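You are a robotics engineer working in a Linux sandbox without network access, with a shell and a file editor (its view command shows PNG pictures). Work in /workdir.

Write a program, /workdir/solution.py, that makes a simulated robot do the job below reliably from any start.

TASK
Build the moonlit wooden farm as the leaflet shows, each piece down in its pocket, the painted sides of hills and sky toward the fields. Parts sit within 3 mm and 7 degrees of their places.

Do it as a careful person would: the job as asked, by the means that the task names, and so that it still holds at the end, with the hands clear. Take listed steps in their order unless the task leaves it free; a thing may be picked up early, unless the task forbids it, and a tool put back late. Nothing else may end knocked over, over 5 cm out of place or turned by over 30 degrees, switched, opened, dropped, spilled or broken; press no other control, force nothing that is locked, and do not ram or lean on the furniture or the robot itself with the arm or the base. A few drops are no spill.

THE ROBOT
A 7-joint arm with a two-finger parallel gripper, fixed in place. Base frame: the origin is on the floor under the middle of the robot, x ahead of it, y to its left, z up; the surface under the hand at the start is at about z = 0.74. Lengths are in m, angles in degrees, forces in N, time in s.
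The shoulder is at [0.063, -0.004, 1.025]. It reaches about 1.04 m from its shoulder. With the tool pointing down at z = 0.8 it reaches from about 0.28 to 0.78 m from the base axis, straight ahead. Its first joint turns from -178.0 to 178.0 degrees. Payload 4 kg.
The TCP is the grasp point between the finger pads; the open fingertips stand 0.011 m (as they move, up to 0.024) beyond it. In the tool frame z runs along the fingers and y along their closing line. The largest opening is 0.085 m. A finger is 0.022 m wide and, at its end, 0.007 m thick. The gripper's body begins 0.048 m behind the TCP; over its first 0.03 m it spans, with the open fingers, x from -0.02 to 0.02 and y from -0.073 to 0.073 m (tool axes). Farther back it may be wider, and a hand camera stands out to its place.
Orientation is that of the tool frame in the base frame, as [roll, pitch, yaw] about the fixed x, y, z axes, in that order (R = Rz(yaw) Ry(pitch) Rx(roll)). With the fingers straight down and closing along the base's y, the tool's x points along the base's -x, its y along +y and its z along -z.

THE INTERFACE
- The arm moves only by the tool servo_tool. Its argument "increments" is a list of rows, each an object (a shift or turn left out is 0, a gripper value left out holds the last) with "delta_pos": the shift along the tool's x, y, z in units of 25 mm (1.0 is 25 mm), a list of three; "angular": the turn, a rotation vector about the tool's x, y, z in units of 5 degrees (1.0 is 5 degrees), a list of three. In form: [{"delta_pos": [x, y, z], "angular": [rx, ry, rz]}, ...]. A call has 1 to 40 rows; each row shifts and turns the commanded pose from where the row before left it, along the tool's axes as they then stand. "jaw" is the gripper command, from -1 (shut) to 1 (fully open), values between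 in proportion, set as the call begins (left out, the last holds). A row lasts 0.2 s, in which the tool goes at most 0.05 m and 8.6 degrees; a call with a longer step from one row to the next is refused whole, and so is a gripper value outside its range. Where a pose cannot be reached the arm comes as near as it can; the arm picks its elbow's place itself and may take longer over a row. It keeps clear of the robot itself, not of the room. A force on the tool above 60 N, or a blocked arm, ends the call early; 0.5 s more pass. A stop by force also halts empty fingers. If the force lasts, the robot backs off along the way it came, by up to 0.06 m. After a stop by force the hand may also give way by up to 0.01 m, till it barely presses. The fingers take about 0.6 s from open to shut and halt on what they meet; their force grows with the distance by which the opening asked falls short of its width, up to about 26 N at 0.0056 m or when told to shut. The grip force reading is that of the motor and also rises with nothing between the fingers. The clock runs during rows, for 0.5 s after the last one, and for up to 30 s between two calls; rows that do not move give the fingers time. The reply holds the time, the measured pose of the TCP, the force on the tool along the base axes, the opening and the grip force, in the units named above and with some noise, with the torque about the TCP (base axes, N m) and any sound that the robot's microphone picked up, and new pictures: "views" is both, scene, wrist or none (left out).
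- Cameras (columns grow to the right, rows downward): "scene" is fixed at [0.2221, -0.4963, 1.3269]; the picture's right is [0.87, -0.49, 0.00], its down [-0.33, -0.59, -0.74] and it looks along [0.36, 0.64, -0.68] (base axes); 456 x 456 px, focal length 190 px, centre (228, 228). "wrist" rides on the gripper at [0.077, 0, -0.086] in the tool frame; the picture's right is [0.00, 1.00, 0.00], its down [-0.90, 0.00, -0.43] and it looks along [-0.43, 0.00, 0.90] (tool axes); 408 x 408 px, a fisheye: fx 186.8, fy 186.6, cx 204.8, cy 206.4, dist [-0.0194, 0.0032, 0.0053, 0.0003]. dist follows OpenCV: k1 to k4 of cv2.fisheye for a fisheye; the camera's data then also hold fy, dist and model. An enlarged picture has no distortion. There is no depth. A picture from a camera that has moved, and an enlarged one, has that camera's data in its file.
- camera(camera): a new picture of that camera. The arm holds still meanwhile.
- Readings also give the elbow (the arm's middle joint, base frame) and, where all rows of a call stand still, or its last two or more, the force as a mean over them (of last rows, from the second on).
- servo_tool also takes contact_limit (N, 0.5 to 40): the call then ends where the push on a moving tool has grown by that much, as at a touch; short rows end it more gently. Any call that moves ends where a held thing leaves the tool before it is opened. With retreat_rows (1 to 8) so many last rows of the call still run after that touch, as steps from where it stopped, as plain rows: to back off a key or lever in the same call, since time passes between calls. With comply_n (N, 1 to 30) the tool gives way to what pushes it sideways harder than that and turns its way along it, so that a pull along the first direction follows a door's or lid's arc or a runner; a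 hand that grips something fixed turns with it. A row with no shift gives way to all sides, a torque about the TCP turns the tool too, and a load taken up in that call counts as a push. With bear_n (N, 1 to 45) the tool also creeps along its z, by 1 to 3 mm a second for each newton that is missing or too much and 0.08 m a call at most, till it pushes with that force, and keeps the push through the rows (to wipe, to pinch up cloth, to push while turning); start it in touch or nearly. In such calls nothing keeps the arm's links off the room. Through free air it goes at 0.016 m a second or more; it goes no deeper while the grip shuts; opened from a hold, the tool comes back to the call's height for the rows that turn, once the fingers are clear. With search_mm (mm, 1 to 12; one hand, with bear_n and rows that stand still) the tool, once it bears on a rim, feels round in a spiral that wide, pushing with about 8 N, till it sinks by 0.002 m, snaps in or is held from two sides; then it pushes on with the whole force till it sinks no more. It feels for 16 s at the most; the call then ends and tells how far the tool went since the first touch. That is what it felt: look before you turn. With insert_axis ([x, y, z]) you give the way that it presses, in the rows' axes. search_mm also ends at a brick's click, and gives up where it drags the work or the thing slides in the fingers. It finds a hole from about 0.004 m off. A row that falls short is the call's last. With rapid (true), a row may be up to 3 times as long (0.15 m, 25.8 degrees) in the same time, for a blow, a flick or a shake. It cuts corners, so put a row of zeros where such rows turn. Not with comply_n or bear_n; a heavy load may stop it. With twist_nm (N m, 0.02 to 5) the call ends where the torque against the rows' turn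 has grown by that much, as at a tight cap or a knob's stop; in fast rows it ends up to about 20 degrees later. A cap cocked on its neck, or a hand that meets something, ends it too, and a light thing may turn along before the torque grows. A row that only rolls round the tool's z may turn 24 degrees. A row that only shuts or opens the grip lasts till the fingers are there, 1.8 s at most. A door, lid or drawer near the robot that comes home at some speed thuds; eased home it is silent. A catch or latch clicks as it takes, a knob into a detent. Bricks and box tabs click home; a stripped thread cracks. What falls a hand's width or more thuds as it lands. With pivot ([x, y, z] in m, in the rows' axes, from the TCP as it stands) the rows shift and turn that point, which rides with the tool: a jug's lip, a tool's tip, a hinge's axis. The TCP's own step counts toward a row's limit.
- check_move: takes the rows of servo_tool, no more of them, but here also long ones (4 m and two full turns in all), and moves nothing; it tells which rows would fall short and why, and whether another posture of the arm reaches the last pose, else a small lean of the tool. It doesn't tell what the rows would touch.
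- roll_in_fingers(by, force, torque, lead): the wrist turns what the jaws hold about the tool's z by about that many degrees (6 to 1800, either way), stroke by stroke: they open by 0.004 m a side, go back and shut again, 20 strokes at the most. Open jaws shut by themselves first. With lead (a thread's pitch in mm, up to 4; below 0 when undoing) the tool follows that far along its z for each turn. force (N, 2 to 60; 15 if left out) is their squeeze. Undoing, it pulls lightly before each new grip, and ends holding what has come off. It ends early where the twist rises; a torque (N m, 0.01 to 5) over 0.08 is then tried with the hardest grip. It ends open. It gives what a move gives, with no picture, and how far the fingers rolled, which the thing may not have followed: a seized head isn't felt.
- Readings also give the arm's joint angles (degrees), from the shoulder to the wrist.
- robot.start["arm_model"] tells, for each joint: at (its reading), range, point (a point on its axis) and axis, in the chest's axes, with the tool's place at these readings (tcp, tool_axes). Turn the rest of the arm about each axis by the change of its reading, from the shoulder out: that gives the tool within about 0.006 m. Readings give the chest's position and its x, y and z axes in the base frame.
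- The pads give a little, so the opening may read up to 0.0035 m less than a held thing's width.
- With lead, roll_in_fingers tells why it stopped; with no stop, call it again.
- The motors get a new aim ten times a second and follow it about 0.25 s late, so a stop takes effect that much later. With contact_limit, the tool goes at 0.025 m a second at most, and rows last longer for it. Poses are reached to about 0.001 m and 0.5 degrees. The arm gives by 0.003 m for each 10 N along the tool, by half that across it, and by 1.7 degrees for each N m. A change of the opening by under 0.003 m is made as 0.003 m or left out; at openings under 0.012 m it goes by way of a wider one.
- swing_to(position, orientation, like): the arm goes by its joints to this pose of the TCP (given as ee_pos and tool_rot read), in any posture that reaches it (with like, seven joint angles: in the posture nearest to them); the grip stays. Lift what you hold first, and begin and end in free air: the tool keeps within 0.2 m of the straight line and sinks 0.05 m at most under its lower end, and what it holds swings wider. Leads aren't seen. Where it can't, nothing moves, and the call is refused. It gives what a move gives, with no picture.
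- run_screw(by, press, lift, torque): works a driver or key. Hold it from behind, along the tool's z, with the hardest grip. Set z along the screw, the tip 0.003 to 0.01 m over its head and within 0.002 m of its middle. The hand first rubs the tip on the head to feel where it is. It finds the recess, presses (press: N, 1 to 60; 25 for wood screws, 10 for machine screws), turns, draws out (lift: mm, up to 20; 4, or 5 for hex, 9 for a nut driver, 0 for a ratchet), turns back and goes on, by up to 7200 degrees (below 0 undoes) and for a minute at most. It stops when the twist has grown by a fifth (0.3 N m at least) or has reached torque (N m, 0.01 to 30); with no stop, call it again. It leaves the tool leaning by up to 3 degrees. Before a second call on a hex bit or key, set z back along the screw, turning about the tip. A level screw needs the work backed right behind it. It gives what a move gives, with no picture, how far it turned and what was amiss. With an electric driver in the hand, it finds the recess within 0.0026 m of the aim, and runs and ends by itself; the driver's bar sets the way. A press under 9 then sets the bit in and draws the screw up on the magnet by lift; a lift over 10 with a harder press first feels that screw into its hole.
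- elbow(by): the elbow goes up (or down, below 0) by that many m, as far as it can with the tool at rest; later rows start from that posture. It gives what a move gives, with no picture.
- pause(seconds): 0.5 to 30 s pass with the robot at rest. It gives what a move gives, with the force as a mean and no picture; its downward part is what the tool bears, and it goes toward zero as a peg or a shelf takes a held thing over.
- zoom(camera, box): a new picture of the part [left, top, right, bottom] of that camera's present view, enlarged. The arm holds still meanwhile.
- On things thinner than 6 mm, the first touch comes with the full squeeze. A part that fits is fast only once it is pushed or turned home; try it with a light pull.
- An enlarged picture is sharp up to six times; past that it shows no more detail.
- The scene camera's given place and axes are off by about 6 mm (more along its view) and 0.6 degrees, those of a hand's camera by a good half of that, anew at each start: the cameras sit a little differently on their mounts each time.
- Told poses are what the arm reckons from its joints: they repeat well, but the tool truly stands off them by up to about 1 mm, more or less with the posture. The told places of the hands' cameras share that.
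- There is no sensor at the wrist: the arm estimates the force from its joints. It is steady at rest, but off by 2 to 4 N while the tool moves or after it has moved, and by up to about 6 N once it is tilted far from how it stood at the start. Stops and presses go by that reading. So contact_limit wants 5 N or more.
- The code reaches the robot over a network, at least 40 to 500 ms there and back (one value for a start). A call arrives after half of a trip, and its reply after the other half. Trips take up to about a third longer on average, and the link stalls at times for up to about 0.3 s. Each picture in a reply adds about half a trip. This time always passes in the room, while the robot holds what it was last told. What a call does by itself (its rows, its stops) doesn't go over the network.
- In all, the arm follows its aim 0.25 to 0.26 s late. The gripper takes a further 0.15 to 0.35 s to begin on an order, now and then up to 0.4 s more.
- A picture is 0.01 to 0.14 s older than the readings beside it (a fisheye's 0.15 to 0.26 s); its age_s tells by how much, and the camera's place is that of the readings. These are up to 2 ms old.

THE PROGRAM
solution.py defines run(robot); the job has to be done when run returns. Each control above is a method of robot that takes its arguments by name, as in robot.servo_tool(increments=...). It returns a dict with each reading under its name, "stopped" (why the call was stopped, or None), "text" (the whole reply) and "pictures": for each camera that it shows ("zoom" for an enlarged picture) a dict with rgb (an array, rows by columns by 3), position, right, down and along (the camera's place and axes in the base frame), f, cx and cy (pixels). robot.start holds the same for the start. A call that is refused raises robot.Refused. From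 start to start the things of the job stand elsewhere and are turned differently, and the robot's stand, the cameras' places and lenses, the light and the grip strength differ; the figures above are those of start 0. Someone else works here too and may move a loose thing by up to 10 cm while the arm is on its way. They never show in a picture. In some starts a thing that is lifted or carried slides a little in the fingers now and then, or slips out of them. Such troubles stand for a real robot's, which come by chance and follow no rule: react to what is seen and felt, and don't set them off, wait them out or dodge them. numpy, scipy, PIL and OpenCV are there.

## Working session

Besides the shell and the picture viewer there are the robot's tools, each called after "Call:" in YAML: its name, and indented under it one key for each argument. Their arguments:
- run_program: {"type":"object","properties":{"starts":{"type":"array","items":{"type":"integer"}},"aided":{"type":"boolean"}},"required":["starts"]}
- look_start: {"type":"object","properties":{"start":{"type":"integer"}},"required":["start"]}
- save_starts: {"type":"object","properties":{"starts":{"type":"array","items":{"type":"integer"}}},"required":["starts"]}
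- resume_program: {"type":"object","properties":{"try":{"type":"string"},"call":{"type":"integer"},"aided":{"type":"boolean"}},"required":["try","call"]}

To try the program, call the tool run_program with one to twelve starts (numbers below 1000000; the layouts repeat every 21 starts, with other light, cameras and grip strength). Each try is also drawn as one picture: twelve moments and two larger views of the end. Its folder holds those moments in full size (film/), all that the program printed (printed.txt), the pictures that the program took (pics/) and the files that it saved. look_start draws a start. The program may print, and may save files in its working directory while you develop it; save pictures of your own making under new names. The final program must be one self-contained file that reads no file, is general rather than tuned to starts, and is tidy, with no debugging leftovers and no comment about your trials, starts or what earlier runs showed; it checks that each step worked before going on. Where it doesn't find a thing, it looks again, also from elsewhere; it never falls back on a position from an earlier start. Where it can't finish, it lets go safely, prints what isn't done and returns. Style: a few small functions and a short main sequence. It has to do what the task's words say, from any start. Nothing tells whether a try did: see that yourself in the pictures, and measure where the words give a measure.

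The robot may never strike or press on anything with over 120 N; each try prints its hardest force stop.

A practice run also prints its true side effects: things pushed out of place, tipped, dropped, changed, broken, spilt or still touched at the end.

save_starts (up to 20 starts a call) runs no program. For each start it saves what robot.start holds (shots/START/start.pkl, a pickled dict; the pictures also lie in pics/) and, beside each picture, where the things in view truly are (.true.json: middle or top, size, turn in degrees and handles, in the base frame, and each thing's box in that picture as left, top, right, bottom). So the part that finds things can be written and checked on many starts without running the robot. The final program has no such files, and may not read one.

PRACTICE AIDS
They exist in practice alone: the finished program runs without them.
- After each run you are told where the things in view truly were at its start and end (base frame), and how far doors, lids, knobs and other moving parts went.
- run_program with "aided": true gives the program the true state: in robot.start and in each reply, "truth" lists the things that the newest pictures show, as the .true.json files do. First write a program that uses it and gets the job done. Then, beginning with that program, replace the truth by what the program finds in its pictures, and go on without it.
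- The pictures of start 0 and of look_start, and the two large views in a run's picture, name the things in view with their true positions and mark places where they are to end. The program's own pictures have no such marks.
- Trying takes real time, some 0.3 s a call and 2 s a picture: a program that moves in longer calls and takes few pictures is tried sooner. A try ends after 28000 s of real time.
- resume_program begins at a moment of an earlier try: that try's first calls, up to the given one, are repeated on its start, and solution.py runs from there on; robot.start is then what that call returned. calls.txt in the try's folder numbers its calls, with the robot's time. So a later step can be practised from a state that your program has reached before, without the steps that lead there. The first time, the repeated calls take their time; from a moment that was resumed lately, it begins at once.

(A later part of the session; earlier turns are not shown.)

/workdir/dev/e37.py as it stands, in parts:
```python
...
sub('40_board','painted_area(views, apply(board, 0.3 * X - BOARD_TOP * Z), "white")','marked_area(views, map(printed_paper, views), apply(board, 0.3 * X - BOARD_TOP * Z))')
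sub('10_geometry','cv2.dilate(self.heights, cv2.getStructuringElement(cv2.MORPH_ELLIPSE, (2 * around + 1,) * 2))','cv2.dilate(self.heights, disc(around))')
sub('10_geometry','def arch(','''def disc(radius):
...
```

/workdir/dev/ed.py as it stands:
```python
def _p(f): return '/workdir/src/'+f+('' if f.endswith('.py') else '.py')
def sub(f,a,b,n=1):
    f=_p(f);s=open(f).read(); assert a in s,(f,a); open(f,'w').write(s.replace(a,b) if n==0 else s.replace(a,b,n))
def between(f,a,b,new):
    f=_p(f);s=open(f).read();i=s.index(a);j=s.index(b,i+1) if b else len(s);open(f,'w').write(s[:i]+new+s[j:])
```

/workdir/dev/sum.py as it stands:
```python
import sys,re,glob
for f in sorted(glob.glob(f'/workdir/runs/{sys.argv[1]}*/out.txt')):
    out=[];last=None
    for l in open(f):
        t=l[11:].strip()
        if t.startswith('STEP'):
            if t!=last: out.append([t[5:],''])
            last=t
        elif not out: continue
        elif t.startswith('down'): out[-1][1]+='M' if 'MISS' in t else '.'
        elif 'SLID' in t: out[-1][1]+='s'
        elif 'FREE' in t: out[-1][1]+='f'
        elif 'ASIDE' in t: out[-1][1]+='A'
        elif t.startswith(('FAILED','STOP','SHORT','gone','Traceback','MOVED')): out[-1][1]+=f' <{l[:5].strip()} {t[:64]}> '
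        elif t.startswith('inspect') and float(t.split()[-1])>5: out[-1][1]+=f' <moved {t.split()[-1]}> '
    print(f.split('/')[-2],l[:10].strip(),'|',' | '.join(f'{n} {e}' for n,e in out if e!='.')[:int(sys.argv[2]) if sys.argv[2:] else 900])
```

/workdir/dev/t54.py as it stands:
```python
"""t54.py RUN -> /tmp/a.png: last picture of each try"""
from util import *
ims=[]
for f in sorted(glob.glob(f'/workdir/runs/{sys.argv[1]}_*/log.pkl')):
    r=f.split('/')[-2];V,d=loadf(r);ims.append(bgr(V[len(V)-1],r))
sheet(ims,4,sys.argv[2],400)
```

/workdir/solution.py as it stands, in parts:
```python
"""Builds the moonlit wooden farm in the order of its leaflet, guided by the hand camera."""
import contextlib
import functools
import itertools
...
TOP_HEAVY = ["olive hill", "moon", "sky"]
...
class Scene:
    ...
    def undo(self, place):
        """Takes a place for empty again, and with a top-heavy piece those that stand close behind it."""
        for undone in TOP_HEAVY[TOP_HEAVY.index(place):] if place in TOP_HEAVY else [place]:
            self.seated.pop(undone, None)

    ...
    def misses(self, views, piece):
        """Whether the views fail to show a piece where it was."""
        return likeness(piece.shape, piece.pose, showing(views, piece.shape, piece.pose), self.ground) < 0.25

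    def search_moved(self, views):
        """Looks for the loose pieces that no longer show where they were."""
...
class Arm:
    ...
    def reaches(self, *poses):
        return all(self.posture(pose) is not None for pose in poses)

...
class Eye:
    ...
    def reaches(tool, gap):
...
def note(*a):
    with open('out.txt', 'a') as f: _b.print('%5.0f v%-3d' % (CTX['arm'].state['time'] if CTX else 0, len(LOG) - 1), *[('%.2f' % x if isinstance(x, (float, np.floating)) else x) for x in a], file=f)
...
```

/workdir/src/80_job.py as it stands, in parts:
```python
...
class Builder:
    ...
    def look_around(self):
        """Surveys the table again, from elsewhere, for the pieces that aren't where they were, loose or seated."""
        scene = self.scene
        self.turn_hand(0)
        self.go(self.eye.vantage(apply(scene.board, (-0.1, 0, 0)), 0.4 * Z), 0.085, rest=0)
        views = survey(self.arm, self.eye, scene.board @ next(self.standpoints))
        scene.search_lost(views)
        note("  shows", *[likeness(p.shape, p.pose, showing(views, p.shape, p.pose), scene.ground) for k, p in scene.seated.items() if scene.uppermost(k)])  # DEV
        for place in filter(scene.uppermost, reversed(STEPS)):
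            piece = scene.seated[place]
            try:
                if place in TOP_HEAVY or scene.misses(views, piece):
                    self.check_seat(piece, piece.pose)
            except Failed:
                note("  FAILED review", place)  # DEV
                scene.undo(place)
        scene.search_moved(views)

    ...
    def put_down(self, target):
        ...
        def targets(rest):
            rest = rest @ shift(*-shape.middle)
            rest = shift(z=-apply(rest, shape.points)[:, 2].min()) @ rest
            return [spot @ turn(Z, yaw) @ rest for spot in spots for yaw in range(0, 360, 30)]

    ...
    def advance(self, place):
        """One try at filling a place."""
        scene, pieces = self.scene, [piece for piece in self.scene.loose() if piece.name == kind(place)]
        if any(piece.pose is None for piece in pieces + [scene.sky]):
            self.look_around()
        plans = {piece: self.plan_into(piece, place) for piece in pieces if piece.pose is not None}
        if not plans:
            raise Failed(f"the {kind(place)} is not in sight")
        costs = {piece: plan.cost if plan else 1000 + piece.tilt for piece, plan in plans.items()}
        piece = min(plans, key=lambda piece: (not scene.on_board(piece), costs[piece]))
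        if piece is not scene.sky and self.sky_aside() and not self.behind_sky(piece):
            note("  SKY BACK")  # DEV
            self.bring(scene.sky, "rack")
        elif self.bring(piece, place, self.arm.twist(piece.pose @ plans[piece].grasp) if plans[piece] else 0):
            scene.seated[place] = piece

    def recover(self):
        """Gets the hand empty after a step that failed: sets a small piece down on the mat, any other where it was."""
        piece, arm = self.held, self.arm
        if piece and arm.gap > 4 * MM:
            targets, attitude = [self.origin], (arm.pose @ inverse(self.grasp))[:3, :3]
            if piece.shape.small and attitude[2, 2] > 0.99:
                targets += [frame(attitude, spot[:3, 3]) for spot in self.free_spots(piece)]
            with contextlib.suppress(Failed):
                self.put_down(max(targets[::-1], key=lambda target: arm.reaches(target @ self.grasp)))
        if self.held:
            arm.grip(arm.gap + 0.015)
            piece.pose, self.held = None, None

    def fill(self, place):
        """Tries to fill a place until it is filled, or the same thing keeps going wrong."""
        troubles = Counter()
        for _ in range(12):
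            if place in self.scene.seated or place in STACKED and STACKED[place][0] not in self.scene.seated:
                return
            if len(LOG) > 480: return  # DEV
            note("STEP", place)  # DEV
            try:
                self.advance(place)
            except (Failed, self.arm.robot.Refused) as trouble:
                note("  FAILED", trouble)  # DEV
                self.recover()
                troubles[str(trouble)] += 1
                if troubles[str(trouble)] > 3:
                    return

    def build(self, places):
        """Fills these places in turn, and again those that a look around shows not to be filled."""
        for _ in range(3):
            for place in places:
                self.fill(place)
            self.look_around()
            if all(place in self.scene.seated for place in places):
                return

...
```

Call:
run_program:
  starts: [121,128,129,130,131,132,133,134,135,136,137,138]

```text
start 121: the program ran to its end; ended at 1578 s after 864 calls; force stops 0; side effects: none; picture: runs/030_start121/film.png
truly, at the start (base frame, m): night sky panel middle [0.685, -0.295, 0.823], turned -135.0 degrees; olive hill panel middle [0.646, -0.256, 0.801], turned -135.0 degrees; wide green hill middle [0.651, -0.173, 0.79], turned -135.0 degrees; narrow green hill middle [0.558, -0.267, 0.789], turned -135.0 degrees; wooden moon middle [0.625, -0.108, 0.821], turned -135.0 degrees; wooden tree middle [0.529, -0.132, 0.782], turned -62.0 degrees; wooden tree middle [0.537, -0.196, 0.786], turned -135.0 degrees; wooden tree middle [0.431, -0.204, 0.782], turned 62.0 degrees; green field tile middle [0.652, -0.387, 0.754], turned -69.0 degrees; red field tile middle [0.559, -0.089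, 0.758], turned 41.0 degrees; olive field tile middle [0.5, -0.172, 0.758], turned 137.0 degrees; wooden barn middle [0.351, -0.629, 0.769], turned 73.0 degrees; barn roof middle [0.178, -0.361, 0.758], turned 167.0 degrees; wooden farmhouse middle [0.101, -0.469, 0.771], turned 79.0 degrees; farmhouse roof middle [0.129, -0.687, 0.761], turned 133.0 degrees; wooden chimney middle [0.21, -0.749, 0.763], turned 101.0 degrees
truly, at the end (base frame, m): night sky panel middle [0.469, -0.473, 0.831], turned -135.0 degrees; olive hill panel middle [0.441, -0.447, 0.809], turned -135.0 degrees; wide green hill middle [0.47, -0.387, 0.798], turned -135.0 degrees; narrow green hill middle [0.373, -0.484, 0.797], turned -135.0 degrees; wooden moon middle [0.43, -0.485, 0.829], turned -135.0 degrees; wooden tree middle [0.411, -0.409, 0.794], turned -88.0 degrees; wooden tree middle [0.387, -0.434, 0.794], turned -166.0 degrees; wooden tree middle [0.292, -0.456, 0.794], turned 1.0 degrees; green field tile middle [0.408, -0.308, 0.77], turned -90.0 degrees; red field tile middle [0.366, -0.35, 0.77], turned 0.0 degrees; olive field tile middle [0.323, -0.393, 0.77], turned 90.0 degrees; wooden barn middle [0.466, -0.33, 0.781], turned 45.0 degrees; barn roof middle [0.466, -0.331, 0.808], turned -135.0 degrees; wooden farmhouse middle [0.346, -0.461, 0.783], turned 45.0 degrees; farmhouse roof middle [0.346, -0.461, 0.813], turned -135.0 degrees; wooden chimney middle [0.346, -0.461, 0.825], turned 133.0 degrees
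The farm is built.

start 128: the program ran to its end; ended at 1424 s after 781 calls; force stops 0; side effects: none; picture: runs/030_start128/film.png
truly, at the start (base frame, m): night sky panel middle [0.685, -0.154, 0.823], turned -135.0 degrees; olive hill panel middle [0.646, -0.115, 0.801], turned -135.0 degrees; wide green hill middle [0.651, -0.032, 0.79], turned -135.0 degrees; narrow green hill middle [0.558, -0.125, 0.789], turned -135.0 degrees; wooden moon middle [0.625, 0.034, 0.821], turned -135.0 degrees; wooden tree middle [0.579, -0.012, 0.786], turned -135.0 degrees; wooden tree middle [0.524, -0.029, 0.782], turned 2.0 degrees; wooden tree middle [0.621, -0.376, 0.752], turned -63.0 degrees; green field tile middle [0.489, 0.013, 0.758], turned -114.0 degrees; red field tile middle [0.588, 0.076, 0.758], turned -58.0 degrees; olive field tile middle [0.409, -0.074, 0.758], turned 180.0 degrees; wooden barn middle [0.002, -0.385, 0.765], turned -69.0 degrees; barn roof middle [0.138, -0.556, 0.76], turned -144.0 degrees; wooden farmhouse middle [0.156, -0.397, 0.771], turned 146.0 degrees; farmhouse roof middle [0.268, -0.514, 0.761], turned -78.0 degrees; wooden chimney middle [0.254, -0.586, 0.763], turned -64.0 degrees
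truly, at the end (base frame, m): night sky panel middle [0.469, -0.332, 0.831], turned -135.0 degrees; olive hill panel middle [0.441, -0.306, 0.809], turned -135.0 degrees; wide green hill middle [0.47, -0.246, 0.798], turned -135.0 degrees; narrow green hill middle [0.373, -0.343, 0.797], turned -135.0 degrees; wooden moon middle [0.43, -0.344, 0.829], turned -135.0 degrees; wooden tree middle [0.387, -0.293, 0.794], turned 165.0 degrees; wooden tree middle [0.411, -0.268, 0.794], turned -29.0 degrees; wooden tree middle [0.291, -0.314, 0.794], turned 0.0 degrees; green field tile middle [0.408, -0.166, 0.77], turned 180.0 degrees; red field tile middle [0.365, -0.209, 0.77], turned -180.0 degrees; olive field tile middle [0.323, -0.252, 0.77], turned 180.0 degrees; wooden barn middle [0.466, -0.189, 0.781], turned 45.0 degrees; barn roof middle [0.465, -0.189, 0.808], turned -135.0 degrees; wooden farmhouse middle [0.346, -0.32, 0.783], turned -135.0 degrees; farmhouse roof middle [0.346, -0.32, 0.813], turned -135.0 degrees; wooden chimney middle [0.346, -0.321, 0.825], turned -45.0 degrees
The farm is built.

start 129: the program ran to its end; ended at 1267 s after 664 calls; force stops 0; side effects: none; picture: runs/030_start129/film.png
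truly, at the start (base frame, m): night sky panel middle [0.614, -0.224, 0.823], turned -135.0 degrees; olive hill panel middle [0.576, -0.185, 0.801], turned -135.0 degrees; wide green hill middle [0.581, -0.103, 0.79], turned -135.0 degrees; narrow green hill middle [0.487, -0.196, 0.789], turned -135.0 degrees; wooden moon middle [0.554, -0.037, 0.821], turned -135.0 degrees; wooden tree middle [0.503, -0.354, 0.782], turned -49.0 degrees; wooden tree middle [0.349, -0.139, 0.782], turned -83.0 degrees; wooden tree middle [0.561, -0.33, 0.773], turned 142.0 degrees; green field tile middle [0.443, -0.03, 0.758], turned -92.0 degrees; red field tile middle [0.52, 0.001, 0.758], turned -100.0 degrees; olive field tile middle [0.383, -0.082, 0.758], turned 70.0 degrees; wooden barn middle [0.136, -0.433, 0.769], turned 49.0 degrees; barn roof middle [0.11, -0.368, 0.76], turned 14.0 degrees; wooden farmhouse middle [0.254, -0.563, 0.771], turned 179.0 degrees; farmhouse roof middle [0.167, -0.249, 0.761], turned -126.0 degrees; wooden chimney middle [0.177, -0.629, 0.763], turned 56.0 degrees
truly, at the end (base frame, m): night sky panel middle [0.398, -0.403, 0.831], turned -135.0 degrees; olive hill panel middle [0.371, -0.376, 0.809], turned -135.0 degrees; wide green hill middle [0.399, -0.317, 0.798], turned -135.0 degrees; narrow green hill middle [0.302, -0.414, 0.797], turned -135.0 degrees; wooden moon middle [0.36, -0.414, 0.829], turned -135.0 degrees; wooden tree middle [0.316, -0.364, 0.794], turned -46.0 degrees; wooden tree middle [0.341, -0.339, 0.794], turned -136.0 degrees; wooden tree middle [0.221, -0.385, 0.794], turned 176.0 degrees; green field tile middle [0.338, -0.237, 0.77], turned -90.0 degrees; red field tile middle [0.295, -0.279, 0.77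], turned -180.0 degrees; olive field tile middle [0.253, -0.322, 0.77], turned 0.0 degrees; wooden barn middle [0.396, -0.26, 0.781], turned 45.0 degrees; barn roof middle [0.396, -0.26, 0.808], turned 45.0 degrees; wooden farmhouse middle [0.275, -0.391, 0.783], turned -135.0 degrees; farmhouse roof middle [0.276, -0.391, 0.813], turned -135.0 degrees; wooden chimney middle [0.276, -0.391, 0.825], turned 45.0 degrees
The farm is built.

start 130: the program ran to its end; ended at 1493 s after 747 calls; force stops 0; side effects: none; picture: runs/030_start130/film.png
truly, at the start (base frame, m): night sky panel middle [0.543, 0.276, 0.823], turned -90.0 degrees; olive hill panel middle [0.488, 0.276, 0.801], turned -90.0 degrees; wide green hill middle [0.433, 0.338, 0.79], turned -90.0 degrees; narrow green hill middle [0.433, 0.206, 0.789], turned -90.0 degrees; wooden moon middle [0.368, 0.366, 0.821], turned -90.0 degrees; wooden tree middle [0.391, 0.301, 0.775], turned -131.0 degrees; wooden tree middle [0.59, 0.08, 0.773], turned 49.0 degrees; wooden tree middle [0.368, 0.181, 0.786], turned -90.0 degrees; green field tile middle [0.29, 0.287, 0.758], turned -54.0 degrees; red field tile middle [0.284, 0.079, 0.758], turned 48.0 degrees; olive field tile middle [0.291, 0.137, 0.758], turned 147.0 degrees; wooden barn middle [0.273, -0.106, 0.769], turned 19.0 degrees; barn roof middle [0.249, -0.18, 0.76], turned 174.0 degrees; wooden farmhouse middle [0.376, -0.285, 0.771], turned -84.0 degrees; farmhouse roof middle [0.504, -0.226, 0.761], turned -149.0 degrees; wooden chimney middle [0.328, -0.41, 0.763], turned -96.0 degrees
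truly, at the end (base frame, m): night sky panel middle [0.516, -0.003, 0.831], turned -90.0 degrees; olive hill panel middle [0.478, -0.004, 0.809], turned -90.0 degrees; wide green hill middle [0.456, 0.058, 0.798], turned -90.0 degrees; narrow green hill middle [0.456, -0.079, 0.797], turned -90.0 degrees; wooden moon middle [0.497, -0.039, 0.829], turned -90.0 degrees; wooden tree middle [0.378, -0.116, 0.794], turned 92.0 degrees; wooden tree middle [0.43, 0.001, 0.794], turned 46.0 degrees; wooden tree middle [0.43, -0.034, 0.794], turned -105.0 degrees; green field tile middle [0.356, 0.071, 0.77], turned -135.0 degrees; red field tile middle [0.356, 0.011, 0.77], turned 45.0 degrees; olive field tile middle [0.356, -0.049, 0.77], turned 135.0 degrees; wooden barn middle [0.413, 0.096, 0.781], turned 90.0 degrees; barn roof middle [0.413, 0.096, 0.808], turned -90.0 degrees; wooden farmhouse middle [0.421, -0.082, 0.783], turned -90.0 degrees; farmhouse roof middle [0.421, -0.082, 0.813], turned -90.0 degrees; wooden chimney middle [0.421, -0.082, 0.825], turned -90.0 degrees
The farm is built.

start 131: the program ran to its end; ended at 1357 s after 708 calls; force stops 0; side effects: none; picture: runs/030_start131/film.png
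truly, at the start (base frame, m): night sky panel middle [0.685, -0.154, 0.823], turned -135.0 degrees; olive hill panel middle [0.646, -0.115, 0.801], turned -135.0 degrees; wide green hill middle [0.651, -0.032, 0.79], turned -135.0 degrees; narrow green hill middle [0.558, -0.125, 0.789], turned -135.0 degrees; wooden moon middle [0.625, 0.034, 0.821], turned -135.0 degrees; wooden tree middle [0.346, -0.137, 0.782], turned 94.0 degrees; wooden tree middle [0.5, 0.016, 0.782], turned -96.0 degrees; wooden tree middle [0.441, -0.072, 0.782], turned -112.0 degrees; green field tile middle [0.383, -0.084, 0.758], turned 82.0 degrees; red field tile middle [0.588, 0.078, 0.758], turned -64.0 degrees; olive field tile middle [0.459, -0.026, 0.758], turned -135.0 degrees; wooden barn middle [0.254, -0.583, 0.769], turned 157.0 degrees; barn roof middle [0.02, -0.481, 0.758], turned -149.0 degrees; wooden farmhouse middle [0.032, -0.392, 0.771], turned 21.0 degrees; farmhouse roof middle [0.16, -0.306, 0.761], turned 100.0 degrees; wooden chimney middle [0.204, -0.198, 0.754], turned -117.0 degrees
truly, at the end (base frame, m): night sky panel middle [0.469, -0.332, 0.831], turned -135.0 degrees; olive hill panel middle [0.442, -0.305, 0.809], turned -135.0 degrees; wide green hill middle [0.47, -0.246, 0.798], turned -135.0 degrees; narrow green hill middle [0.373, -0.343, 0.797], turned -135.0 degrees; wooden moon middle [0.43, -0.344, 0.829], turned -135.0 degrees; wooden tree middle [0.386, -0.293, 0.794], turned 83.0 degrees; wooden tree middle [0.292, -0.314, 0.794], turned -150.0 degrees; wooden tree middle [0.411, -0.268, 0.794], turned -139.0 degrees; green field tile middle [0.408, -0.166, 0.77], turned 90.0 degrees; red field tile middle [0.366, -0.208, 0.77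], turned -180.0 degrees; olive field tile middle [0.324, -0.251, 0.77], turned -180.0 degrees; wooden barn middle [0.466, -0.189, 0.781], turned -135.0 degrees; barn roof middle [0.465, -0.189, 0.808], turned -135.0 degrees; wooden farmhouse middle [0.345, -0.32, 0.783], turned 45.0 degrees; farmhouse roof middle [0.345, -0.319, 0.813], turned 45.0 degrees; wooden chimney middle [0.344, -0.319, 0.825], turned -135.0 degrees
The farm is built.

start 132: the program ran to its end; ended at 1145 s after 777 calls; force stops 0; side effects: none; picture: runs/030_start132/film.png
truly, at the start (base frame, m): night sky panel middle [0.295, 0.756, 0.823], turned -45.0 degrees; olive hill panel middle [0.256, 0.717, 0.801], turned -45.0 degrees; wide green hill middle [0.173, 0.722, 0.79], turned -45.0 degrees; narrow green hill middle [0.267, 0.629, 0.789], turned -45.0 degrees; wooden moon middle [0.107, 0.696, 0.821], turned -45.0 degrees; wooden tree middle [0.121, 0.644, 0.782], turned -44.0 degrees; wooden tree middle [0.054, 0.647, 0.782], turned 46.0 degrees; wooden tree middle [0.196, 0.506, 0.782], turned 34.0 degrees; green field tile middle [0.263, 0.426, 0.758], turned 145.0 degrees; red field tile middle [0.105, 0.59, 0.758], turned -28.0 degrees; olive field tile middle [0.151, 0.532, 0.758], turned 76.0 degrees; wooden barn middle [0.616, 0.438, 0.769], turned -25.0 degrees; barn roof middle [0.315, 0.347, 0.76], turned 149.0 degrees; wooden farmhouse middle [0.475, 0.199, 0.771], turned -164.0 degrees; farmhouse roof middle [0.542, 0.267, 0.761], turned -154.0 degrees; wooden silo middle [0.688, 0.257, 0.78], turned -38.0 degrees
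truly, at the end (base frame, m): night sky panel middle [0.474, 0.539, 0.831], turned -45.0 degrees; olive hill panel middle [0.447, 0.512, 0.809], turned -45.0 degrees; wide green hill middle [0.387, 0.541, 0.798], turned -45.0 degrees; narrow green hill middle [0.485, 0.444, 0.797], turned -45.0 degrees; wooden moon middle [0.485, 0.501, 0.829], turned -45.0 degrees; wooden tree middle [0.456, 0.362, 0.794], turned -46.0 degrees; wooden tree middle [0.435, 0.457, 0.794], turned -15.0 degrees; wooden tree middle [0.409, 0.482, 0.794], turned 18.0 degrees; green field tile middle [0.307, 0.479, 0.77], turned -180.0 degrees; red field tile middle [0.35, 0.436, 0.77], turned -90.0 degrees; olive field tile middle [0.392, 0.394, 0.77], turned 90.0 degrees; wooden barn middle [0.33, 0.537, 0.781], turned -45.0 degrees; barn roof middle [0.33, 0.537, 0.808], turned 135.0 degrees; wooden farmhouse middle [0.461, 0.417, 0.783], turned 135.0 degrees; farmhouse roof middle [0.461, 0.417, 0.813], turned 135.0 degrees; wooden chimney middle [0.461, 0.417, 0.825], turned -46.0 degrees
The farm is built.

start 133: the program ran to its end; ended at 1328 s after 811 calls; force stops 0; side effects: none; picture: runs/030_start133/film.png
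truly, at the start (base frame, m): night sky panel middle [0.543, 0.376, 0.823], turned -90.0 degrees; olive hill panel middle [0.488, 0.376, 0.801], turned -90.0 degrees; wide green hill middle [0.433, 0.438, 0.79], turned -90.0 degrees; narrow green hill middle [0.433, 0.306, 0.789], turned -90.0 degrees; wooden moon middle [0.368, 0.466, 0.821], turned -90.0 degrees; wooden tree middle [0.368, 0.401, 0.786], turned -90.0 degrees; wooden tree middle [0.294, 0.108, 0.782], turned -135.0 degrees; green field tile middle [0.315, 0.407, 0.758], turned 160.0 degrees; red field tile middle [0.294, 0.471, 0.758], turned 40.0 degrees; olive field tile middle [0.279, 0.197, 0.758], turned 47.0 degrees; wooden barn middle [0.384, -0.114, 0.769], turned 53.0 degrees; barn roof middle [0.227, -0.165, 0.756], turned -83.0 degrees; wooden farmhouse middle [0.424, -0.298, 0.771], turned 12.0 degrees; farmhouse roof middle [0.391, -0.209, 0.761], turned 32.0 degrees; wooden chimney middle [0.394, -0.334, 0.746], turned 93.0 degrees; wooden silo middle [0.556, 0.084, 0.78], turned 102.0 degrees
truly, at the end (base frame, m): night sky panel middle [0.516, 0.097, 0.831], turned -90.0 degrees; olive hill panel middle [0.478, 0.097, 0.809], turned -90.0 degrees; wide green hill middle [0.456, 0.159, 0.798], turned -90.0 degrees; narrow green hill middle [0.456, 0.021, 0.797], turned -90.0 degrees; wooden moon middle [0.497, 0.061, 0.829], turned -90.0 degrees; wooden tree middle [0.43, 0.101, 0.794], turned -150.0 degrees; wooden tree middle [0.379, -0.016, 0.794], turned 118.0 degrees; wooden tree middle [0.43, 0.066, 0.794], turned -151.0 degrees; green field tile middle [0.356, 0.171, 0.77], turned 135.0 degrees; red field tile middle [0.356, 0.111, 0.77], turned -45.0 degrees; olive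 field tile middle [0.356, 0.051, 0.77], turned 45.0 degrees; wooden barn middle [0.413, 0.197, 0.781], turned 90.0 degrees; barn roof middle [0.413, 0.197, 0.808], turned 90.0 degrees; wooden farmhouse middle [0.42, 0.019, 0.783], turned 90.0 degrees; farmhouse roof middle [0.42, 0.019, 0.813], turned 90.0 degrees; wooden chimney middle [0.42, 0.018, 0.825], turned 90.0 degrees
The farm is built.

start 134: the program ran to its end; ended at 1483 s after 914 calls; force stops 0; side effects: none; picture: runs/030_start134/film.png
truly, at the start (base frame, m): night sky panel middle [0.685, -0.295, 0.823], turned -135.0 degrees; olive hill panel middle [0.646, -0.256, 0.801], turned -135.0 degrees; wide green hill middle [0.651, -0.173, 0.79], turned -135.0 degrees; narrow green hill middle [0.558, -0.267, 0.789], turned -135.0 degrees; wooden moon middle [0.625, -0.108, 0.821], turned -135.0 degrees; wooden tree middle [0.677, -0.354, 0.773], turned -96.0 degrees; wooden tree middle [0.506, -0.187, 0.782], turned -4.0 degrees; wooden tree middle [0.567, -0.481, 0.773], turned -131.0 degrees; green field tile middle [0.517, -0.13, 0.758], turned -135.0 degrees; red field tile middle [0.547, -0.064, 0.758], turned -180.0 degrees; olive field tile middle [0.402, -0.225, 0.758], turned -144.0 degrees; wooden barn middle [0.071, -0.468, 0.767], turned 172.0 degrees; barn roof middle [0.25, -0.656, 0.76], turned -65.0 degrees; wooden farmhouse middle [0.185, -0.7, 0.771], turned 104.0 degrees; farmhouse roof middle [0.001, -0.543, 0.76], turned 141.0 degrees; wooden chimney middle [0.435, -0.577, 0.763], turned 180.0 degrees
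truly, at the end (base frame, m): night sky panel middle [0.469, -0.474, 0.831], turned -135.0 degrees; olive hill panel middle [0.442, -0.447, 0.809], turned -135.0 degrees; wide green hill middle [0.47, -0.387, 0.798], turned -135.0 degrees; narrow green hill middle [0.373, -0.485, 0.797], turned -135.0 degrees; wooden moon middle [0.43, -0.485, 0.829], turned -135.0 degrees; wooden tree middle [0.292, -0.456, 0.794], turned -136.0 degrees; wooden tree middle [0.387, -0.435, 0.794], turned -32.0 degrees; wooden tree middle [0.411, -0.41, 0.794], turned -134.0 degrees; green field tile middle [0.408, -0.308, 0.77], turned 180.0 degrees; red field tile middle [0.366, -0.351, 0.77], turned 90.0 degrees; olive field tile middle [0.324, -0.393, 0.77], turned 180.0 degrees; wooden barn middle [0.467, -0.33, 0.781], turned -135.0 degrees; barn roof middle [0.466, -0.33, 0.808], turned 45.0 degrees; wooden farmhouse middle [0.346, -0.462, 0.783], turned 45.0 degrees; farmhouse roof middle [0.346, -0.462, 0.813], turned -135.0 degrees; wooden chimney middle [0.346, -0.462, 0.825], turned -135.0 degrees
The farm is built.

start 135: the program ran to its end; ended at 1243 s after 767 calls; force stops 0; side effects: none; picture: runs/030_start135/film.png
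truly, at the start (base frame, m): night sky panel middle [0.721, -0.189, 0.823], turned -135.0 degrees; olive hill panel middle [0.682, -0.15, 0.801], turned -135.0 degrees; wide green hill middle [0.687, -0.067, 0.79], turned -135.0 degrees; narrow green hill middle [0.593, -0.161, 0.789], turned -135.0 degrees; wooden moon middle [0.66, -0.002, 0.821], turned -135.0 degrees; wooden tree middle [0.769, -0.217, 0.773], turned 57.0 degrees; wooden tree middle [0.572, -0.09, 0.786], turned -135.0 degrees; wooden tree middle [0.354, -0.183, 0.782], turned -139.0 degrees; green field tile middle [0.544, -0.012, 0.758], turned -135.0 degrees; red field tile middle [0.593, 0.037, 0.758], turned -135.0 degrees; olive field tile middle [0.516, -0.078, 0.758], turned 89.0 degrees; wooden barn middle [0.295, -0.591, 0.769], turned 102.0 degrees; barn roof middle [0.068, -0.424, 0.76], turned -73.0 degrees; wooden farmhouse middle [0.289, -0.415, 0.771], turned 180.0 degrees; farmhouse roof middle [0.144, -0.54, 0.761], turned 154.0 degrees; wooden chimney middle [0.233, -0.301, 0.763], turned -2.0 degrees
truly, at the end (base frame, m): night sky panel middle [0.504, -0.368, 0.831], turned -135.0 degrees; olive hill panel middle [0.477, -0.341, 0.809], turned -135.0 degrees; wide green hill middle [0.506, -0.282, 0.798], turned -135.0 degrees; narrow green hill middle [0.408, -0.378, 0.797], turned -135.0 degrees; wooden moon middle [0.466, -0.379, 0.829], turned -135.0 degrees; wooden tree middle [0.327, -0.349, 0.794], turned 31.0 degrees; wooden tree middle [0.422, -0.328, 0.794], turned -178.0 degrees; wooden tree middle [0.447, -0.303, 0.794], turned -149.0 degrees; green field tile middle [0.444, -0.202, 0.77], turned -180.0 degrees; red field tile middle [0.401, -0.244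, 0.77], turned 180.0 degrees; olive field tile middle [0.359, -0.287, 0.77], turned 90.0 degrees; wooden barn middle [0.502, -0.225, 0.781], turned -135.0 degrees; barn roof middle [0.501, -0.225, 0.808], turned 45.0 degrees; wooden farmhouse middle [0.381, -0.355, 0.783], turned -135.0 degrees; farmhouse roof middle [0.381, -0.356, 0.813], turned -135.0 degrees; wooden chimney middle [0.381, -0.356, 0.825], turned -45.0 degrees
The farm is built.

start 136: the program ran to its end; ended at 1726 s after 881 calls; force stops 0; side effects: none; picture: runs/030_start136/film.png
truly, at the start (base frame, m): night sky panel middle [0.685, -0.224, 0.823], turned -135.0 degrees; olive hill panel middle [0.646, -0.185, 0.801], turned -135.0 degrees; wide green hill middle [0.651, -0.103, 0.79], turned -135.0 degrees; narrow green hill middle [0.558, -0.196, 0.789], turned -135.0 degrees; wooden moon middle [0.625, -0.037, 0.821], turned -135.0 degrees; wooden tree middle [0.386, -0.171, 0.782], turned -156.0 degrees; wooden tree middle [0.579, -0.083, 0.786], turned -45.0 degrees; wooden tree middle [0.73, -0.245, 0.773], turned -128.0 degrees; green field tile middle [0.52, -0.076, 0.758], turned -103.0 degrees; red field tile middle [0.558, 0.002, 0.758], turned -135.0 degrees; olive field tile middle [0.341, -0.216, 0.758], turned 152.0 degrees; wooden barn middle [0.256, -0.549, 0.769], turned 149.0 degrees; barn roof middle [0.062, -0.44, 0.76], turned -57.0 degrees; wooden farmhouse middle [0.244, -0.641, 0.771], turned -68.0 degrees; farmhouse roof middle [0.124, -0.626, 0.761], turned -90.0 degrees; wooden chimney middle [0.206, -0.315, 0.763], turned -112.0 degrees
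truly, at the end (base frame, m): night sky panel middle [0.469, -0.403, 0.831], turned -135.0 degrees; olive hill panel middle [0.442, -0.376, 0.809], turned -135.0 degrees; wide green hill middle [0.471, -0.317, 0.798], turned -135.0 degrees; narrow green hill middle [0.374, -0.414, 0.797], turned -135.0 degrees; wooden moon middle [0.431, -0.414, 0.829], turned -135.0 degrees; wooden tree middle [0.412, -0.338, 0.794], turned -168.0 degrees; wooden tree middle [0.387, -0.364, 0.794], turned -105.0 degrees; wooden tree middle [0.292, -0.385, 0.794], turned -82.0 degrees; green field tile middle [0.409, -0.237, 0.77], turned -90.0 degrees; red field tile middle [0.367, -0.279, 0.77], turned 90.0 degrees; olive field tile middle [0.324, -0.322, 0.77], turned 180.0 degrees; wooden barn middle [0.467, -0.259, 0.781], turned -135.0 degrees; barn roof middle [0.467, -0.259, 0.808], turned 45.0 degrees; wooden farmhouse middle [0.346, -0.39, 0.783], turned -135.0 degrees; farmhouse roof middle [0.347, -0.39, 0.813], turned -135.0 degrees; wooden chimney middle [0.347, -0.39, 0.825], turned -135.0 degrees
The farm is built.

start 137: the program ran to its end; ended at 1485 s after 871 calls; force stops 0; side effects: none; picture: runs/030_start137/film.png
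truly, at the start (base frame, m): night sky panel middle [0.756, -0.224, 0.823], turned -135.0 degrees; olive hill panel middle [0.717, -0.185, 0.801], turned -135.0 degrees; wide green hill middle [0.722, -0.103, 0.79], turned -135.0 degrees; narrow green hill middle [0.629, -0.196, 0.789], turned -135.0 degrees; wooden moon middle [0.696, -0.037, 0.821], turned -135.0 degrees; wooden tree middle [0.544, -0.084, 0.782], turned -83.0 degrees; wooden tree middle [0.607, -0.125, 0.786], turned -135.0 degrees; wooden tree middle [0.721, -0.333, 0.773], turned 39.0 degrees; green field tile middle [0.579, -0.047, 0.758], turned -135.0 degrees; red field tile middle [0.639, -0.023, 0.758], turned 146.0 degrees; olive field tile middle [0.514, -0.137, 0.758], turned -173.0 degrees; wooden barn middle [0.19, -0.658, 0.766], turned 98.0 degrees; barn roof middle [0.128, -0.441, 0.76], turned -65.0 degrees; wooden farmhouse middle [0.405, -0.551, 0.771], turned 25.0 degrees; farmhouse roof middle [0.273, -0.315, 0.761], turned 76.0 degrees; wooden chimney middle [0.107, -0.54, 0.763], turned 73.0 degrees
truly, at the end (base frame, m): night sky panel middle [0.539, -0.403, 0.831], turned -135.0 degrees; olive hill panel middle [0.512, -0.377, 0.809], turned -135.0 degrees; wide green hill middle [0.541, -0.317, 0.798], turned -135.0 degrees; narrow green hill middle [0.444, -0.414, 0.797], turned -135.0 degrees; wooden moon middle [0.501, -0.414, 0.829], turned -135.0 degrees; wooden tree middle [0.482, -0.339, 0.794], turned -105.0 degrees; wooden tree middle [0.457, -0.364, 0.794], turned 180.0 degrees; wooden tree middle [0.363, -0.385, 0.794], turned 77.0 degrees; green field tile middle [0.479, -0.237, 0.77], turned 180.0 degrees; red field tile middle [0.436, -0.279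, 0.77], turned 90.0 degrees; olive field tile middle [0.394, -0.322, 0.77], turned 180.0 degrees; wooden barn middle [0.537, -0.26, 0.781], turned -135.0 degrees; barn roof middle [0.537, -0.26, 0.808], turned 45.0 degrees; wooden farmhouse middle [0.417, -0.391, 0.783], turned 45.0 degrees; farmhouse roof middle [0.417, -0.391, 0.813], turned 45.0 degrees; wooden chimney middle [0.417, -0.391, 0.825], turned 135.0 degrees
The farm is built.

start 138: the program ran to its end; ended at 1516 s after 904 calls; force stops 0; side effects: none; picture: runs/030_start138/film.png
truly, at the start (base frame, m): night sky panel middle [0.685, -0.224, 0.823], turned -135.0 degrees; olive hill panel middle [0.646, -0.185, 0.801], turned -135.0 degrees; wide green hill middle [0.651, -0.103, 0.79], turned -135.0 degrees; narrow green hill middle [0.558, -0.196, 0.789], turned -135.0 degrees; wooden moon middle [0.625, -0.037, 0.821], turned -135.0 degrees; wooden tree middle [0.583, -0.356, 0.782], turned -173.0 degrees; wooden tree middle [0.489, -0.071, 0.782], turned -21.0 degrees; wooden tree middle [0.525, -0.408, 0.782], turned 47.0 degrees; green field tile middle [0.642, -0.326, 0.754], turned -70.0 degrees; red field tile middle [0.591, 0.001, 0.758], turned -4.0 degrees; olive field tile middle [0.34, -0.218, 0.758], turned -29.0 degrees; wooden barn middle [0.365, -0.544, 0.769], turned -50.0 degrees; barn roof middle [0.185, -0.288, 0.758], turned -39.0 degrees; wooden farmhouse middle [0.226, -0.535, 0.771], turned -133.0 degrees; farmhouse roof middle [0.144, -0.549, 0.761], turned 153.0 degrees; wooden chimney middle [0.254, -0.47, 0.763], turned -70.0 degrees
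truly, at the end (base frame, m): night sky panel middle [0.469, -0.403, 0.831], turned -135.0 degrees; olive hill panel middle [0.442, -0.376, 0.809], turned -135.0 degrees; wide green hill middle [0.47, -0.317, 0.798], turned -135.0 degrees; narrow green hill middle [0.373, -0.413, 0.797], turned -135.0 degrees; wooden moon middle [0.43, -0.414, 0.829], turned -135.0 degrees; wooden tree middle [0.292, -0.385, 0.794], turned -150.0 degrees; wooden tree middle [0.411, -0.338, 0.794], turned -45.0 degrees; wooden tree middle [0.387, -0.364, 0.794], turned 44.0 degrees; green field tile middle [0.408, -0.237, 0.77], turned -90.0 degrees; red field tile middle [0.366, -0.28, 0.77], turned -90.0 degrees; olive field tile middle [0.323, -0.322, 0.77], turned 0.0 degrees; wooden barn middle [0.467, -0.26, 0.781], turned 45.0 degrees; barn roof middle [0.466, -0.26, 0.808], turned 45.0 degrees; wooden farmhouse middle [0.346, -0.391, 0.783], turned -135.0 degrees; farmhouse roof middle [0.346, -0.391, 0.813], turned -135.0 degrees; wooden chimney middle [0.347, -0.391, 0.825], turned -45.0 degrees
The farm is built.
```

```bash
cd /workdir; cp -r src src_030; ls -d runs/029* 2>/dev/null; ls runs/029_start121 2>/dev/null; python3 dev/sum.py 030 2500 | sed -E 's/<[0-9]+ SHORT[^>]*>//g; s/<[0-9]+ STOP None[^>]*>//g; s/<[0-9]+ FAILED stopped in row[^>]*>//g; s/STOP stopped in row [0-9]+: the held thing left the tool[^>]*>/SLIP>/g; s/  +/ /g'; cd dev; OMP_NUM_THREADS=1 python3 t54.py 030 /tmp/a.png
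```

```text
030_start121 1577 v261 | green tile A.A. Mf. <394 FAILED the sky does not sit home> . | olive tile M. | chimney . | narrow hill s. | olive hill . | moon M.
030_start128 1423 v234 | green tile <123 FAILED the green tile has moved> <moved 60.49> . | right tree A.A.M. | moon . <1260 FAILED the moon does not sit home> .
030_start129 1267 v208 | barn s.
030_start130 1492 v224 | red tile M. | olive tile <281 FAILED the olive tile has moved> <moved 58.84> . | right tree Af.A.. | sky s.
030_start131 1356 v212 | barn <370 FAILED the barn has moved> <moved 90.10> .
030_start132 1144 v228 | farmhouse M. | pumpkin M. | silo M. | farmhouse roof MMMM. | chimney . | moon s.
030_start133 1328 v240 | barn roof Af.. | chimney <moved 8.21> A.A <846 FAILED the chimney has moved> <861 FAILED the chimney is not where it was> A.. | wide hill Mf.
030_start134 1483 v277 | farmhouse s . | silo <407 SLIP> <440 gone barn roof 5.79> . | dome A. <moved 12.48> fMMMMMM <644 FAILED the dome does not go in> .. | right tree A.. | chimney ..
030_start135 1243 v241 | olive tile M. | barn roof <moved 8.95> . | left tree M. | right tree A.. | chimney .. 
030_start136 1725 v260 | pumpkin M. | silo M. | left tree MMM. | right tree AM.. | chimney .. | moon . <1531 FAILED the moon does not sit home> .
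030_start137 1485 v261 | green tile M. | farmhouse roof M. | right tree A.. | chimney . <1000 FAILED the sky does not sit home> .. 
030_start138 1516 v272 | green tile A.. | red tile . <352 FAILED the sky does not sit home> .. | barn <588 FAILED the barn has turned in the fingers> . . | left tree MMM. | narrow hill s M. | moon M.
```

View /tmp/a.png

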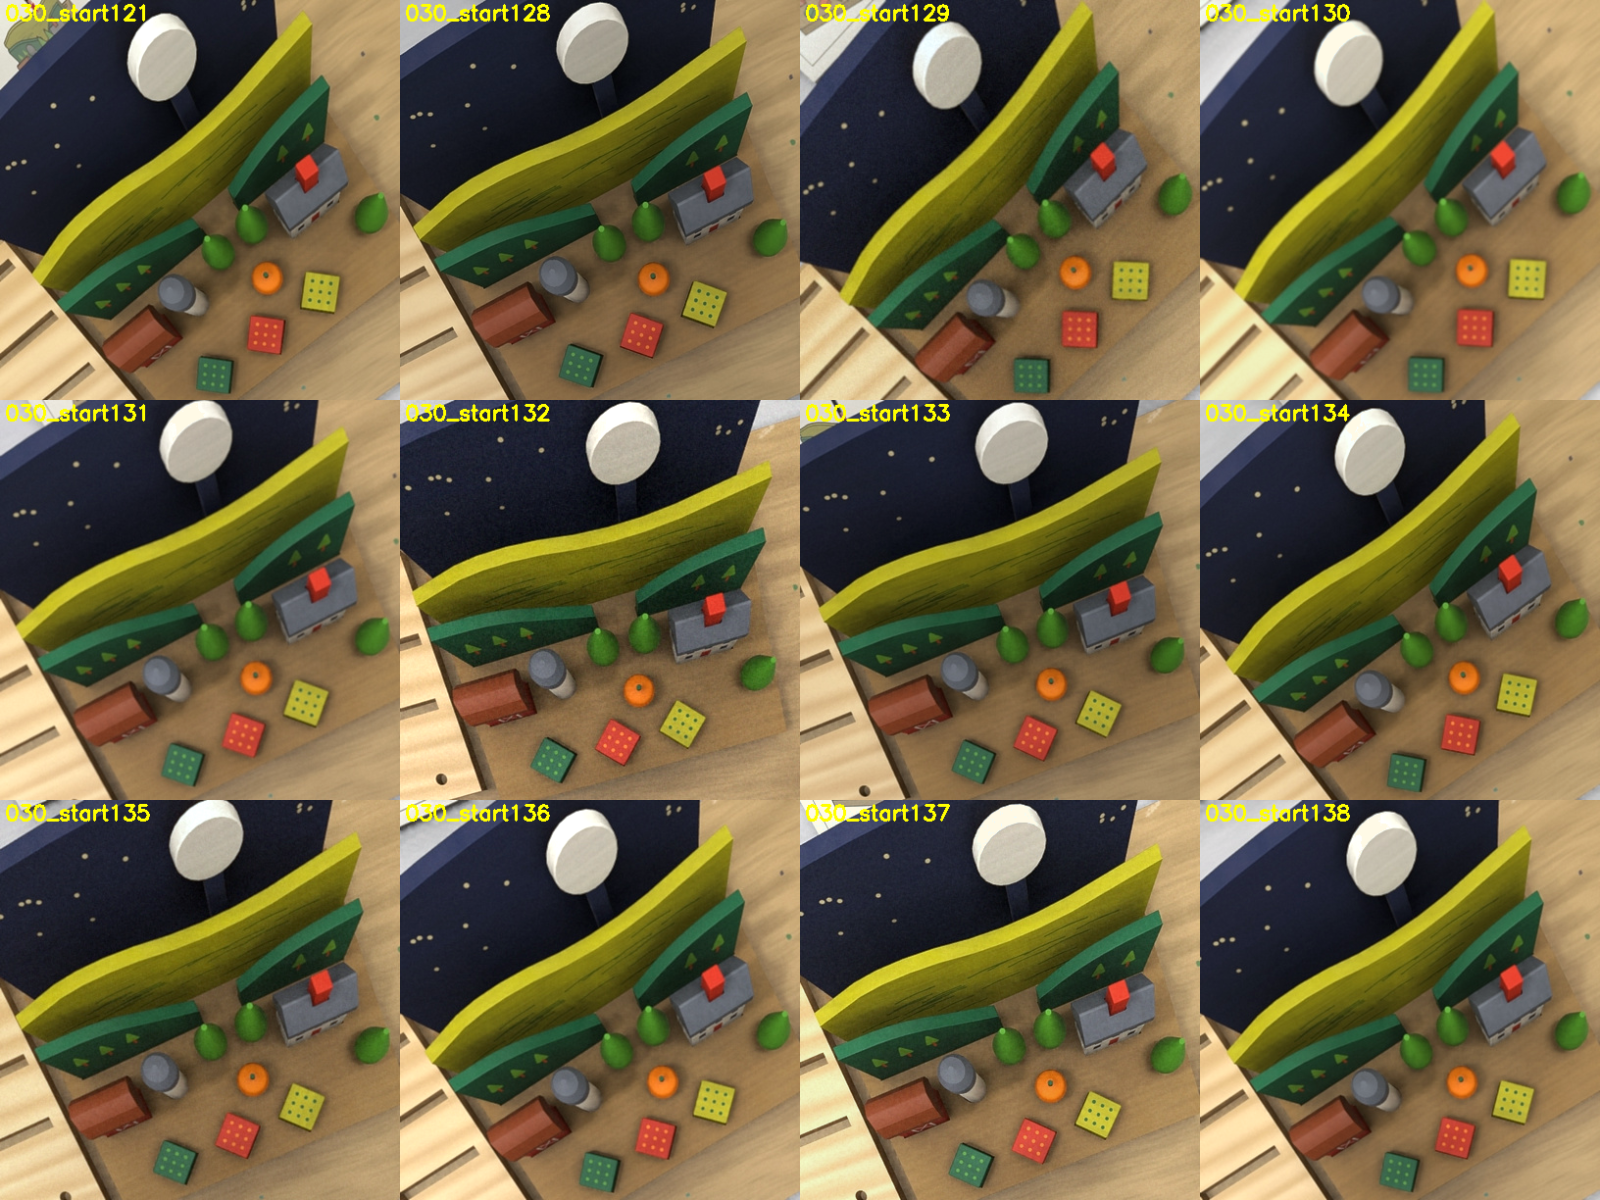

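```bash
cd /workdir; for s in 128 136; do awk '/STEP moon/{f=1} /STEP sky/{f=0} f' runs/030_start$s/out.txt | cut -c1-150 | head -12; done; awk '/STEP barn$/{f=1} /STEP pumpkin/{f=0} f' runs/030_start138/out.txt | cut -c1-150 | head -10
```

```text
 1193 v185 STEP moon
 1205 v187   inspect 0.84 0.75 [-58.  370.1 -16. ] tilt 0 moved 0.48
 1205 v187   plan 8.54 [  0.   -0.  128.5] pitch 0.00 twist 42 88
 1216 v188   grip 0.83 0.08 gap 8.20 8.00 [ 0.3  0.2  0.5  0.1 -0.1 -0.2]
 1225 v189   inhand 0.85 0.80 0.69  foot [-0.1 -0.2  0.1] rot [-0.  -0.1 -0. ] gap 8.20
 1225 v190   board 1.00 [0.11, -0.04, -0.0, 0.01]
 1241 v190   down n 7 [ -0.2   0.6 -10.5] [-0.3  0.4  0.1] [0.8, -1.5, 2.8] j3 -7.60 
 1251 v192   seat 0.40 0.89 [-0.2  8.2  0.3] [-7.2 -0.  -0.1]
 1260 v195   seat 0.30 0.86 [-0.2  8.1 -0.3] [-7.3  0.1 -0.3]
 1260 v195   FAILED the moon does not sit home
 1260 v195 STEP moon
 1266 v197   inspect 0.88 0.75 [ 71.5 -34.3  -7.7] tilt 7 moved 0.22
 1463 v211 STEP moon
 1476 v213   inspect 0.82 0.67 [-58.9 369.4 -16.2] tilt 0 moved 0.69
 1476 v213   plan 8.92 [  0.   -0.  128.5] pitch 0.00 twist 49 93
 1488 v214   grip 0.78 0.06 gap 7.90 8.00 [-0.5 -0.2 -1.1  0.1  0.2 -0.2]
 1498 v215   inhand 0.84 0.80 0.70  foot [-0.3  0.6 -0. ] rot [-0.1 -0.1  0. ] gap 7.90
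 1498 v216   board 1.00 [0.36, 0.34, -0.0, -0.01]
 1510 v216   down n 1 [  0.3   0.1 -11.1] [-0.1  0.4  0.2] [0.0, 0.1, -0.7] j3 -8.70 
 1521 v218   seat 0.13 0.84 [ 7.5 -0.4 -0.9] [0.  7.3 0.4]
 1531 v221   seat 0.12 0.28 [ 4.8 -0.4 12.6] [-0.4  1.8  0.5]
 1531 v221   FAILED the moon does not sit home
 1531 v221 STEP moon
 1539 v223   inspect 0.83 0.79 [ 71.4 -34.3  -8.2] tilt 7 moved 0.19
  551 v98  STEP barn
  568 v101   inspect 0.96 0.96 [ 117.  -173.2  -19.8] tilt 0 moved 0.45
  568 v101   plan 17.20 [-0.  -0.  33.9] pitch 0.00 twist -80 -12
  579 v102   grip 0.90 0.03 gap 44.00 44.00 [ 0.1 -0.1 -0.6  0.   0.   0.1]
  588 v103   inhand 0.14 0.11 0.00  foot [ 0.  -0.5  0. ] rot [ 0.  0. -0.] gap 44.00
  588 v103   FAILED the barn has turned in the fingers
  593 v104   inhand 0.14 0.10 0.00  foot [ 0.   0.3 -0. ] rot [-0.  0.  0.] gap 44.00
  595 v104   SHORT 3.27 0.00 [-92.7, 40.5, -19.9, 102.1, 19.9, 40.7, 17.2]
  598 v104   SHORT 3.38 0.51 [-92.3, 41.8, -19.3, 102.5, 20.4, 38.8, 16.9]
  599 v104   SHORT 4.72 0.52 [-92.2, 41.7, -19.2, 102.6, 20.4, 38.7, 16.7]
```

```bash
cd /workdir/dev; OMP_NUM_THREADS=1 python3 t17.py 4 360 030_138:102,103,104,107; cat > e45.py <<'EOF'
from ed import *
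sub('10_geometry','import contextlib\n','')
sub('80_job','''            with contextlib.suppress(Failed):
                self.put_down(max(targets[::-1], key=lambda target: arm.reaches(target @ self.grasp)))
''','''            self.attempt(self.put_down, max(targets[::-1], key=lambda target: arm.reaches(target @ self.grasp)))
''')
sub('80_job','''    def recover(self):''','''    def attempt(self, step, *arguments):
        """Takes a step; reports and returns what went wrong in it, or None."""
        try:
            step(*arguments)
        except (Failed, self.arm.robot.Refused) as trouble:
            note("  FAILED", trouble)  # DEV
            print("Trouble:", trouble)
            return str(trouble)
        return None

    def recover(self):''')
between('80_job','''            try:
                self.advance(place)''','''    def build(''','''            if trouble := self.attempt(self.advance, place):
                self.recover()
                troubles[trouble] += 1
                if troubles[trouble] > 3:
                    return

''')
sub('80_job','''            self.look_around()
            if all(place in self.scene.seated for place in places):''','''            if not self.attempt(self.look_around) and all(place in self.scene.seated for place in places):''')
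between('80_job','''            try:
                if place in TOP_HEAVY''','''        scene.search_moved(views)''','''            if (place in TOP_HEAVY or scene.misses(views, piece)) and self.attempt(self.check_seat, piece, piece.pose):
                scene.undo(place)
''')
EOF
grep -q "def attempt" ../src/80_job.py || python3 e45.py; cd ..; python3 dev/build.py final; grep -n "contextlib\|DEV\|note(\|keep(" solution.py; awk 'length>120' solution.py; sed -n '/def look_around/,/def close_ups/p;/def attempt/,$p' solution.py
```

```text
    def look_around(self):
        """Surveys the table again, from elsewhere, for the pieces that aren't where they were, loose or seated."""
        scene = self.scene
        self.turn_hand(0)
        self.go(self.eye.vantage(apply(scene.board, (-0.1, 0, 0)), 0.4 * Z), 0.085, rest=0)
        views = survey(self.arm, self.eye, scene.board @ next(self.standpoints))
        scene.search_lost(views)
        for place in filter(scene.uppermost, reversed(STEPS)):
            piece = scene.seated[place]
            if (place in TOP_HEAVY or scene.misses(views, piece)) and self.attempt(self.check_seat, piece, piece.pose):
                scene.undo(place)
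        scene.search_moved(views)

    def close_ups(self, piece):
    def attempt(self, step, *arguments):
        """Takes a step; reports and returns what went wrong in it, or None."""
        try:
            step(*arguments)
        except (Failed, self.arm.robot.Refused) as trouble:
            print("Trouble:", trouble)
            return str(trouble)
        return None

    def recover(self):
        """Gets the hand empty after a step that failed: sets a small piece down on the mat, any other where it was."""
        piece, arm = self.held, self.arm
        if piece and arm.gap > 4 * MM:
            targets, attitude = [self.origin], (arm.pose @ inverse(self.grasp))[:3, :3]
            if piece.shape.small and attitude[2, 2] > 0.99:
                targets += [frame(attitude, spot[:3, 3]) for spot in self.free_spots(piece)]
            self.attempt(self.put_down, max(targets[::-1], key=lambda target: arm.reaches(target @ self.grasp)))
        if self.held:
            arm.grip(arm.gap + 0.015)
            piece.pose, self.held = None, None

    def fill(self, place):
        """Tries to fill a place until it is filled, or the same thing keeps going wrong."""
        troubles = Counter()
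        for _ in range(12):
            if place in self.scene.seated or place in STACKED and STACKED[place][0] not in self.scene.seated:
                return
            if trouble := self.attempt(self.advance, place):
                self.recover()
                troubles[trouble] += 1
                if troubles[trouble] > 3:
                    return

    def build(self, places):
        """Fills these places in turn, and again those that a look around shows not to be filled."""
        for _ in range(3):
            for place in places:
                self.fill(place)
            if not self.attempt(self.look_around) and all(place in self.scene.seated for place in places):
                return

    def withdraw(self):
        self.go(self.eye.vantage(apply(self.scene.board, (-0.1, 0, 0)), 0.35 * Z, self.arm.twist(self.arm.aim)), rest=2)


def run(robot):
    seated = {}
    try:
        builder = Builder(robot)
        seated = builder.scene.seated
        builder.build(FARMYARD)
        builder.build(STEPS)
        builder.withdraw()
    except (Failed, robot.Refused) as trouble:
        print("Stopped:", trouble)
    missing = [place for place in STEPS if place not in seated]
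    print("Not done: " + ", ".join(missing) if missing else "The farm is built.")
```

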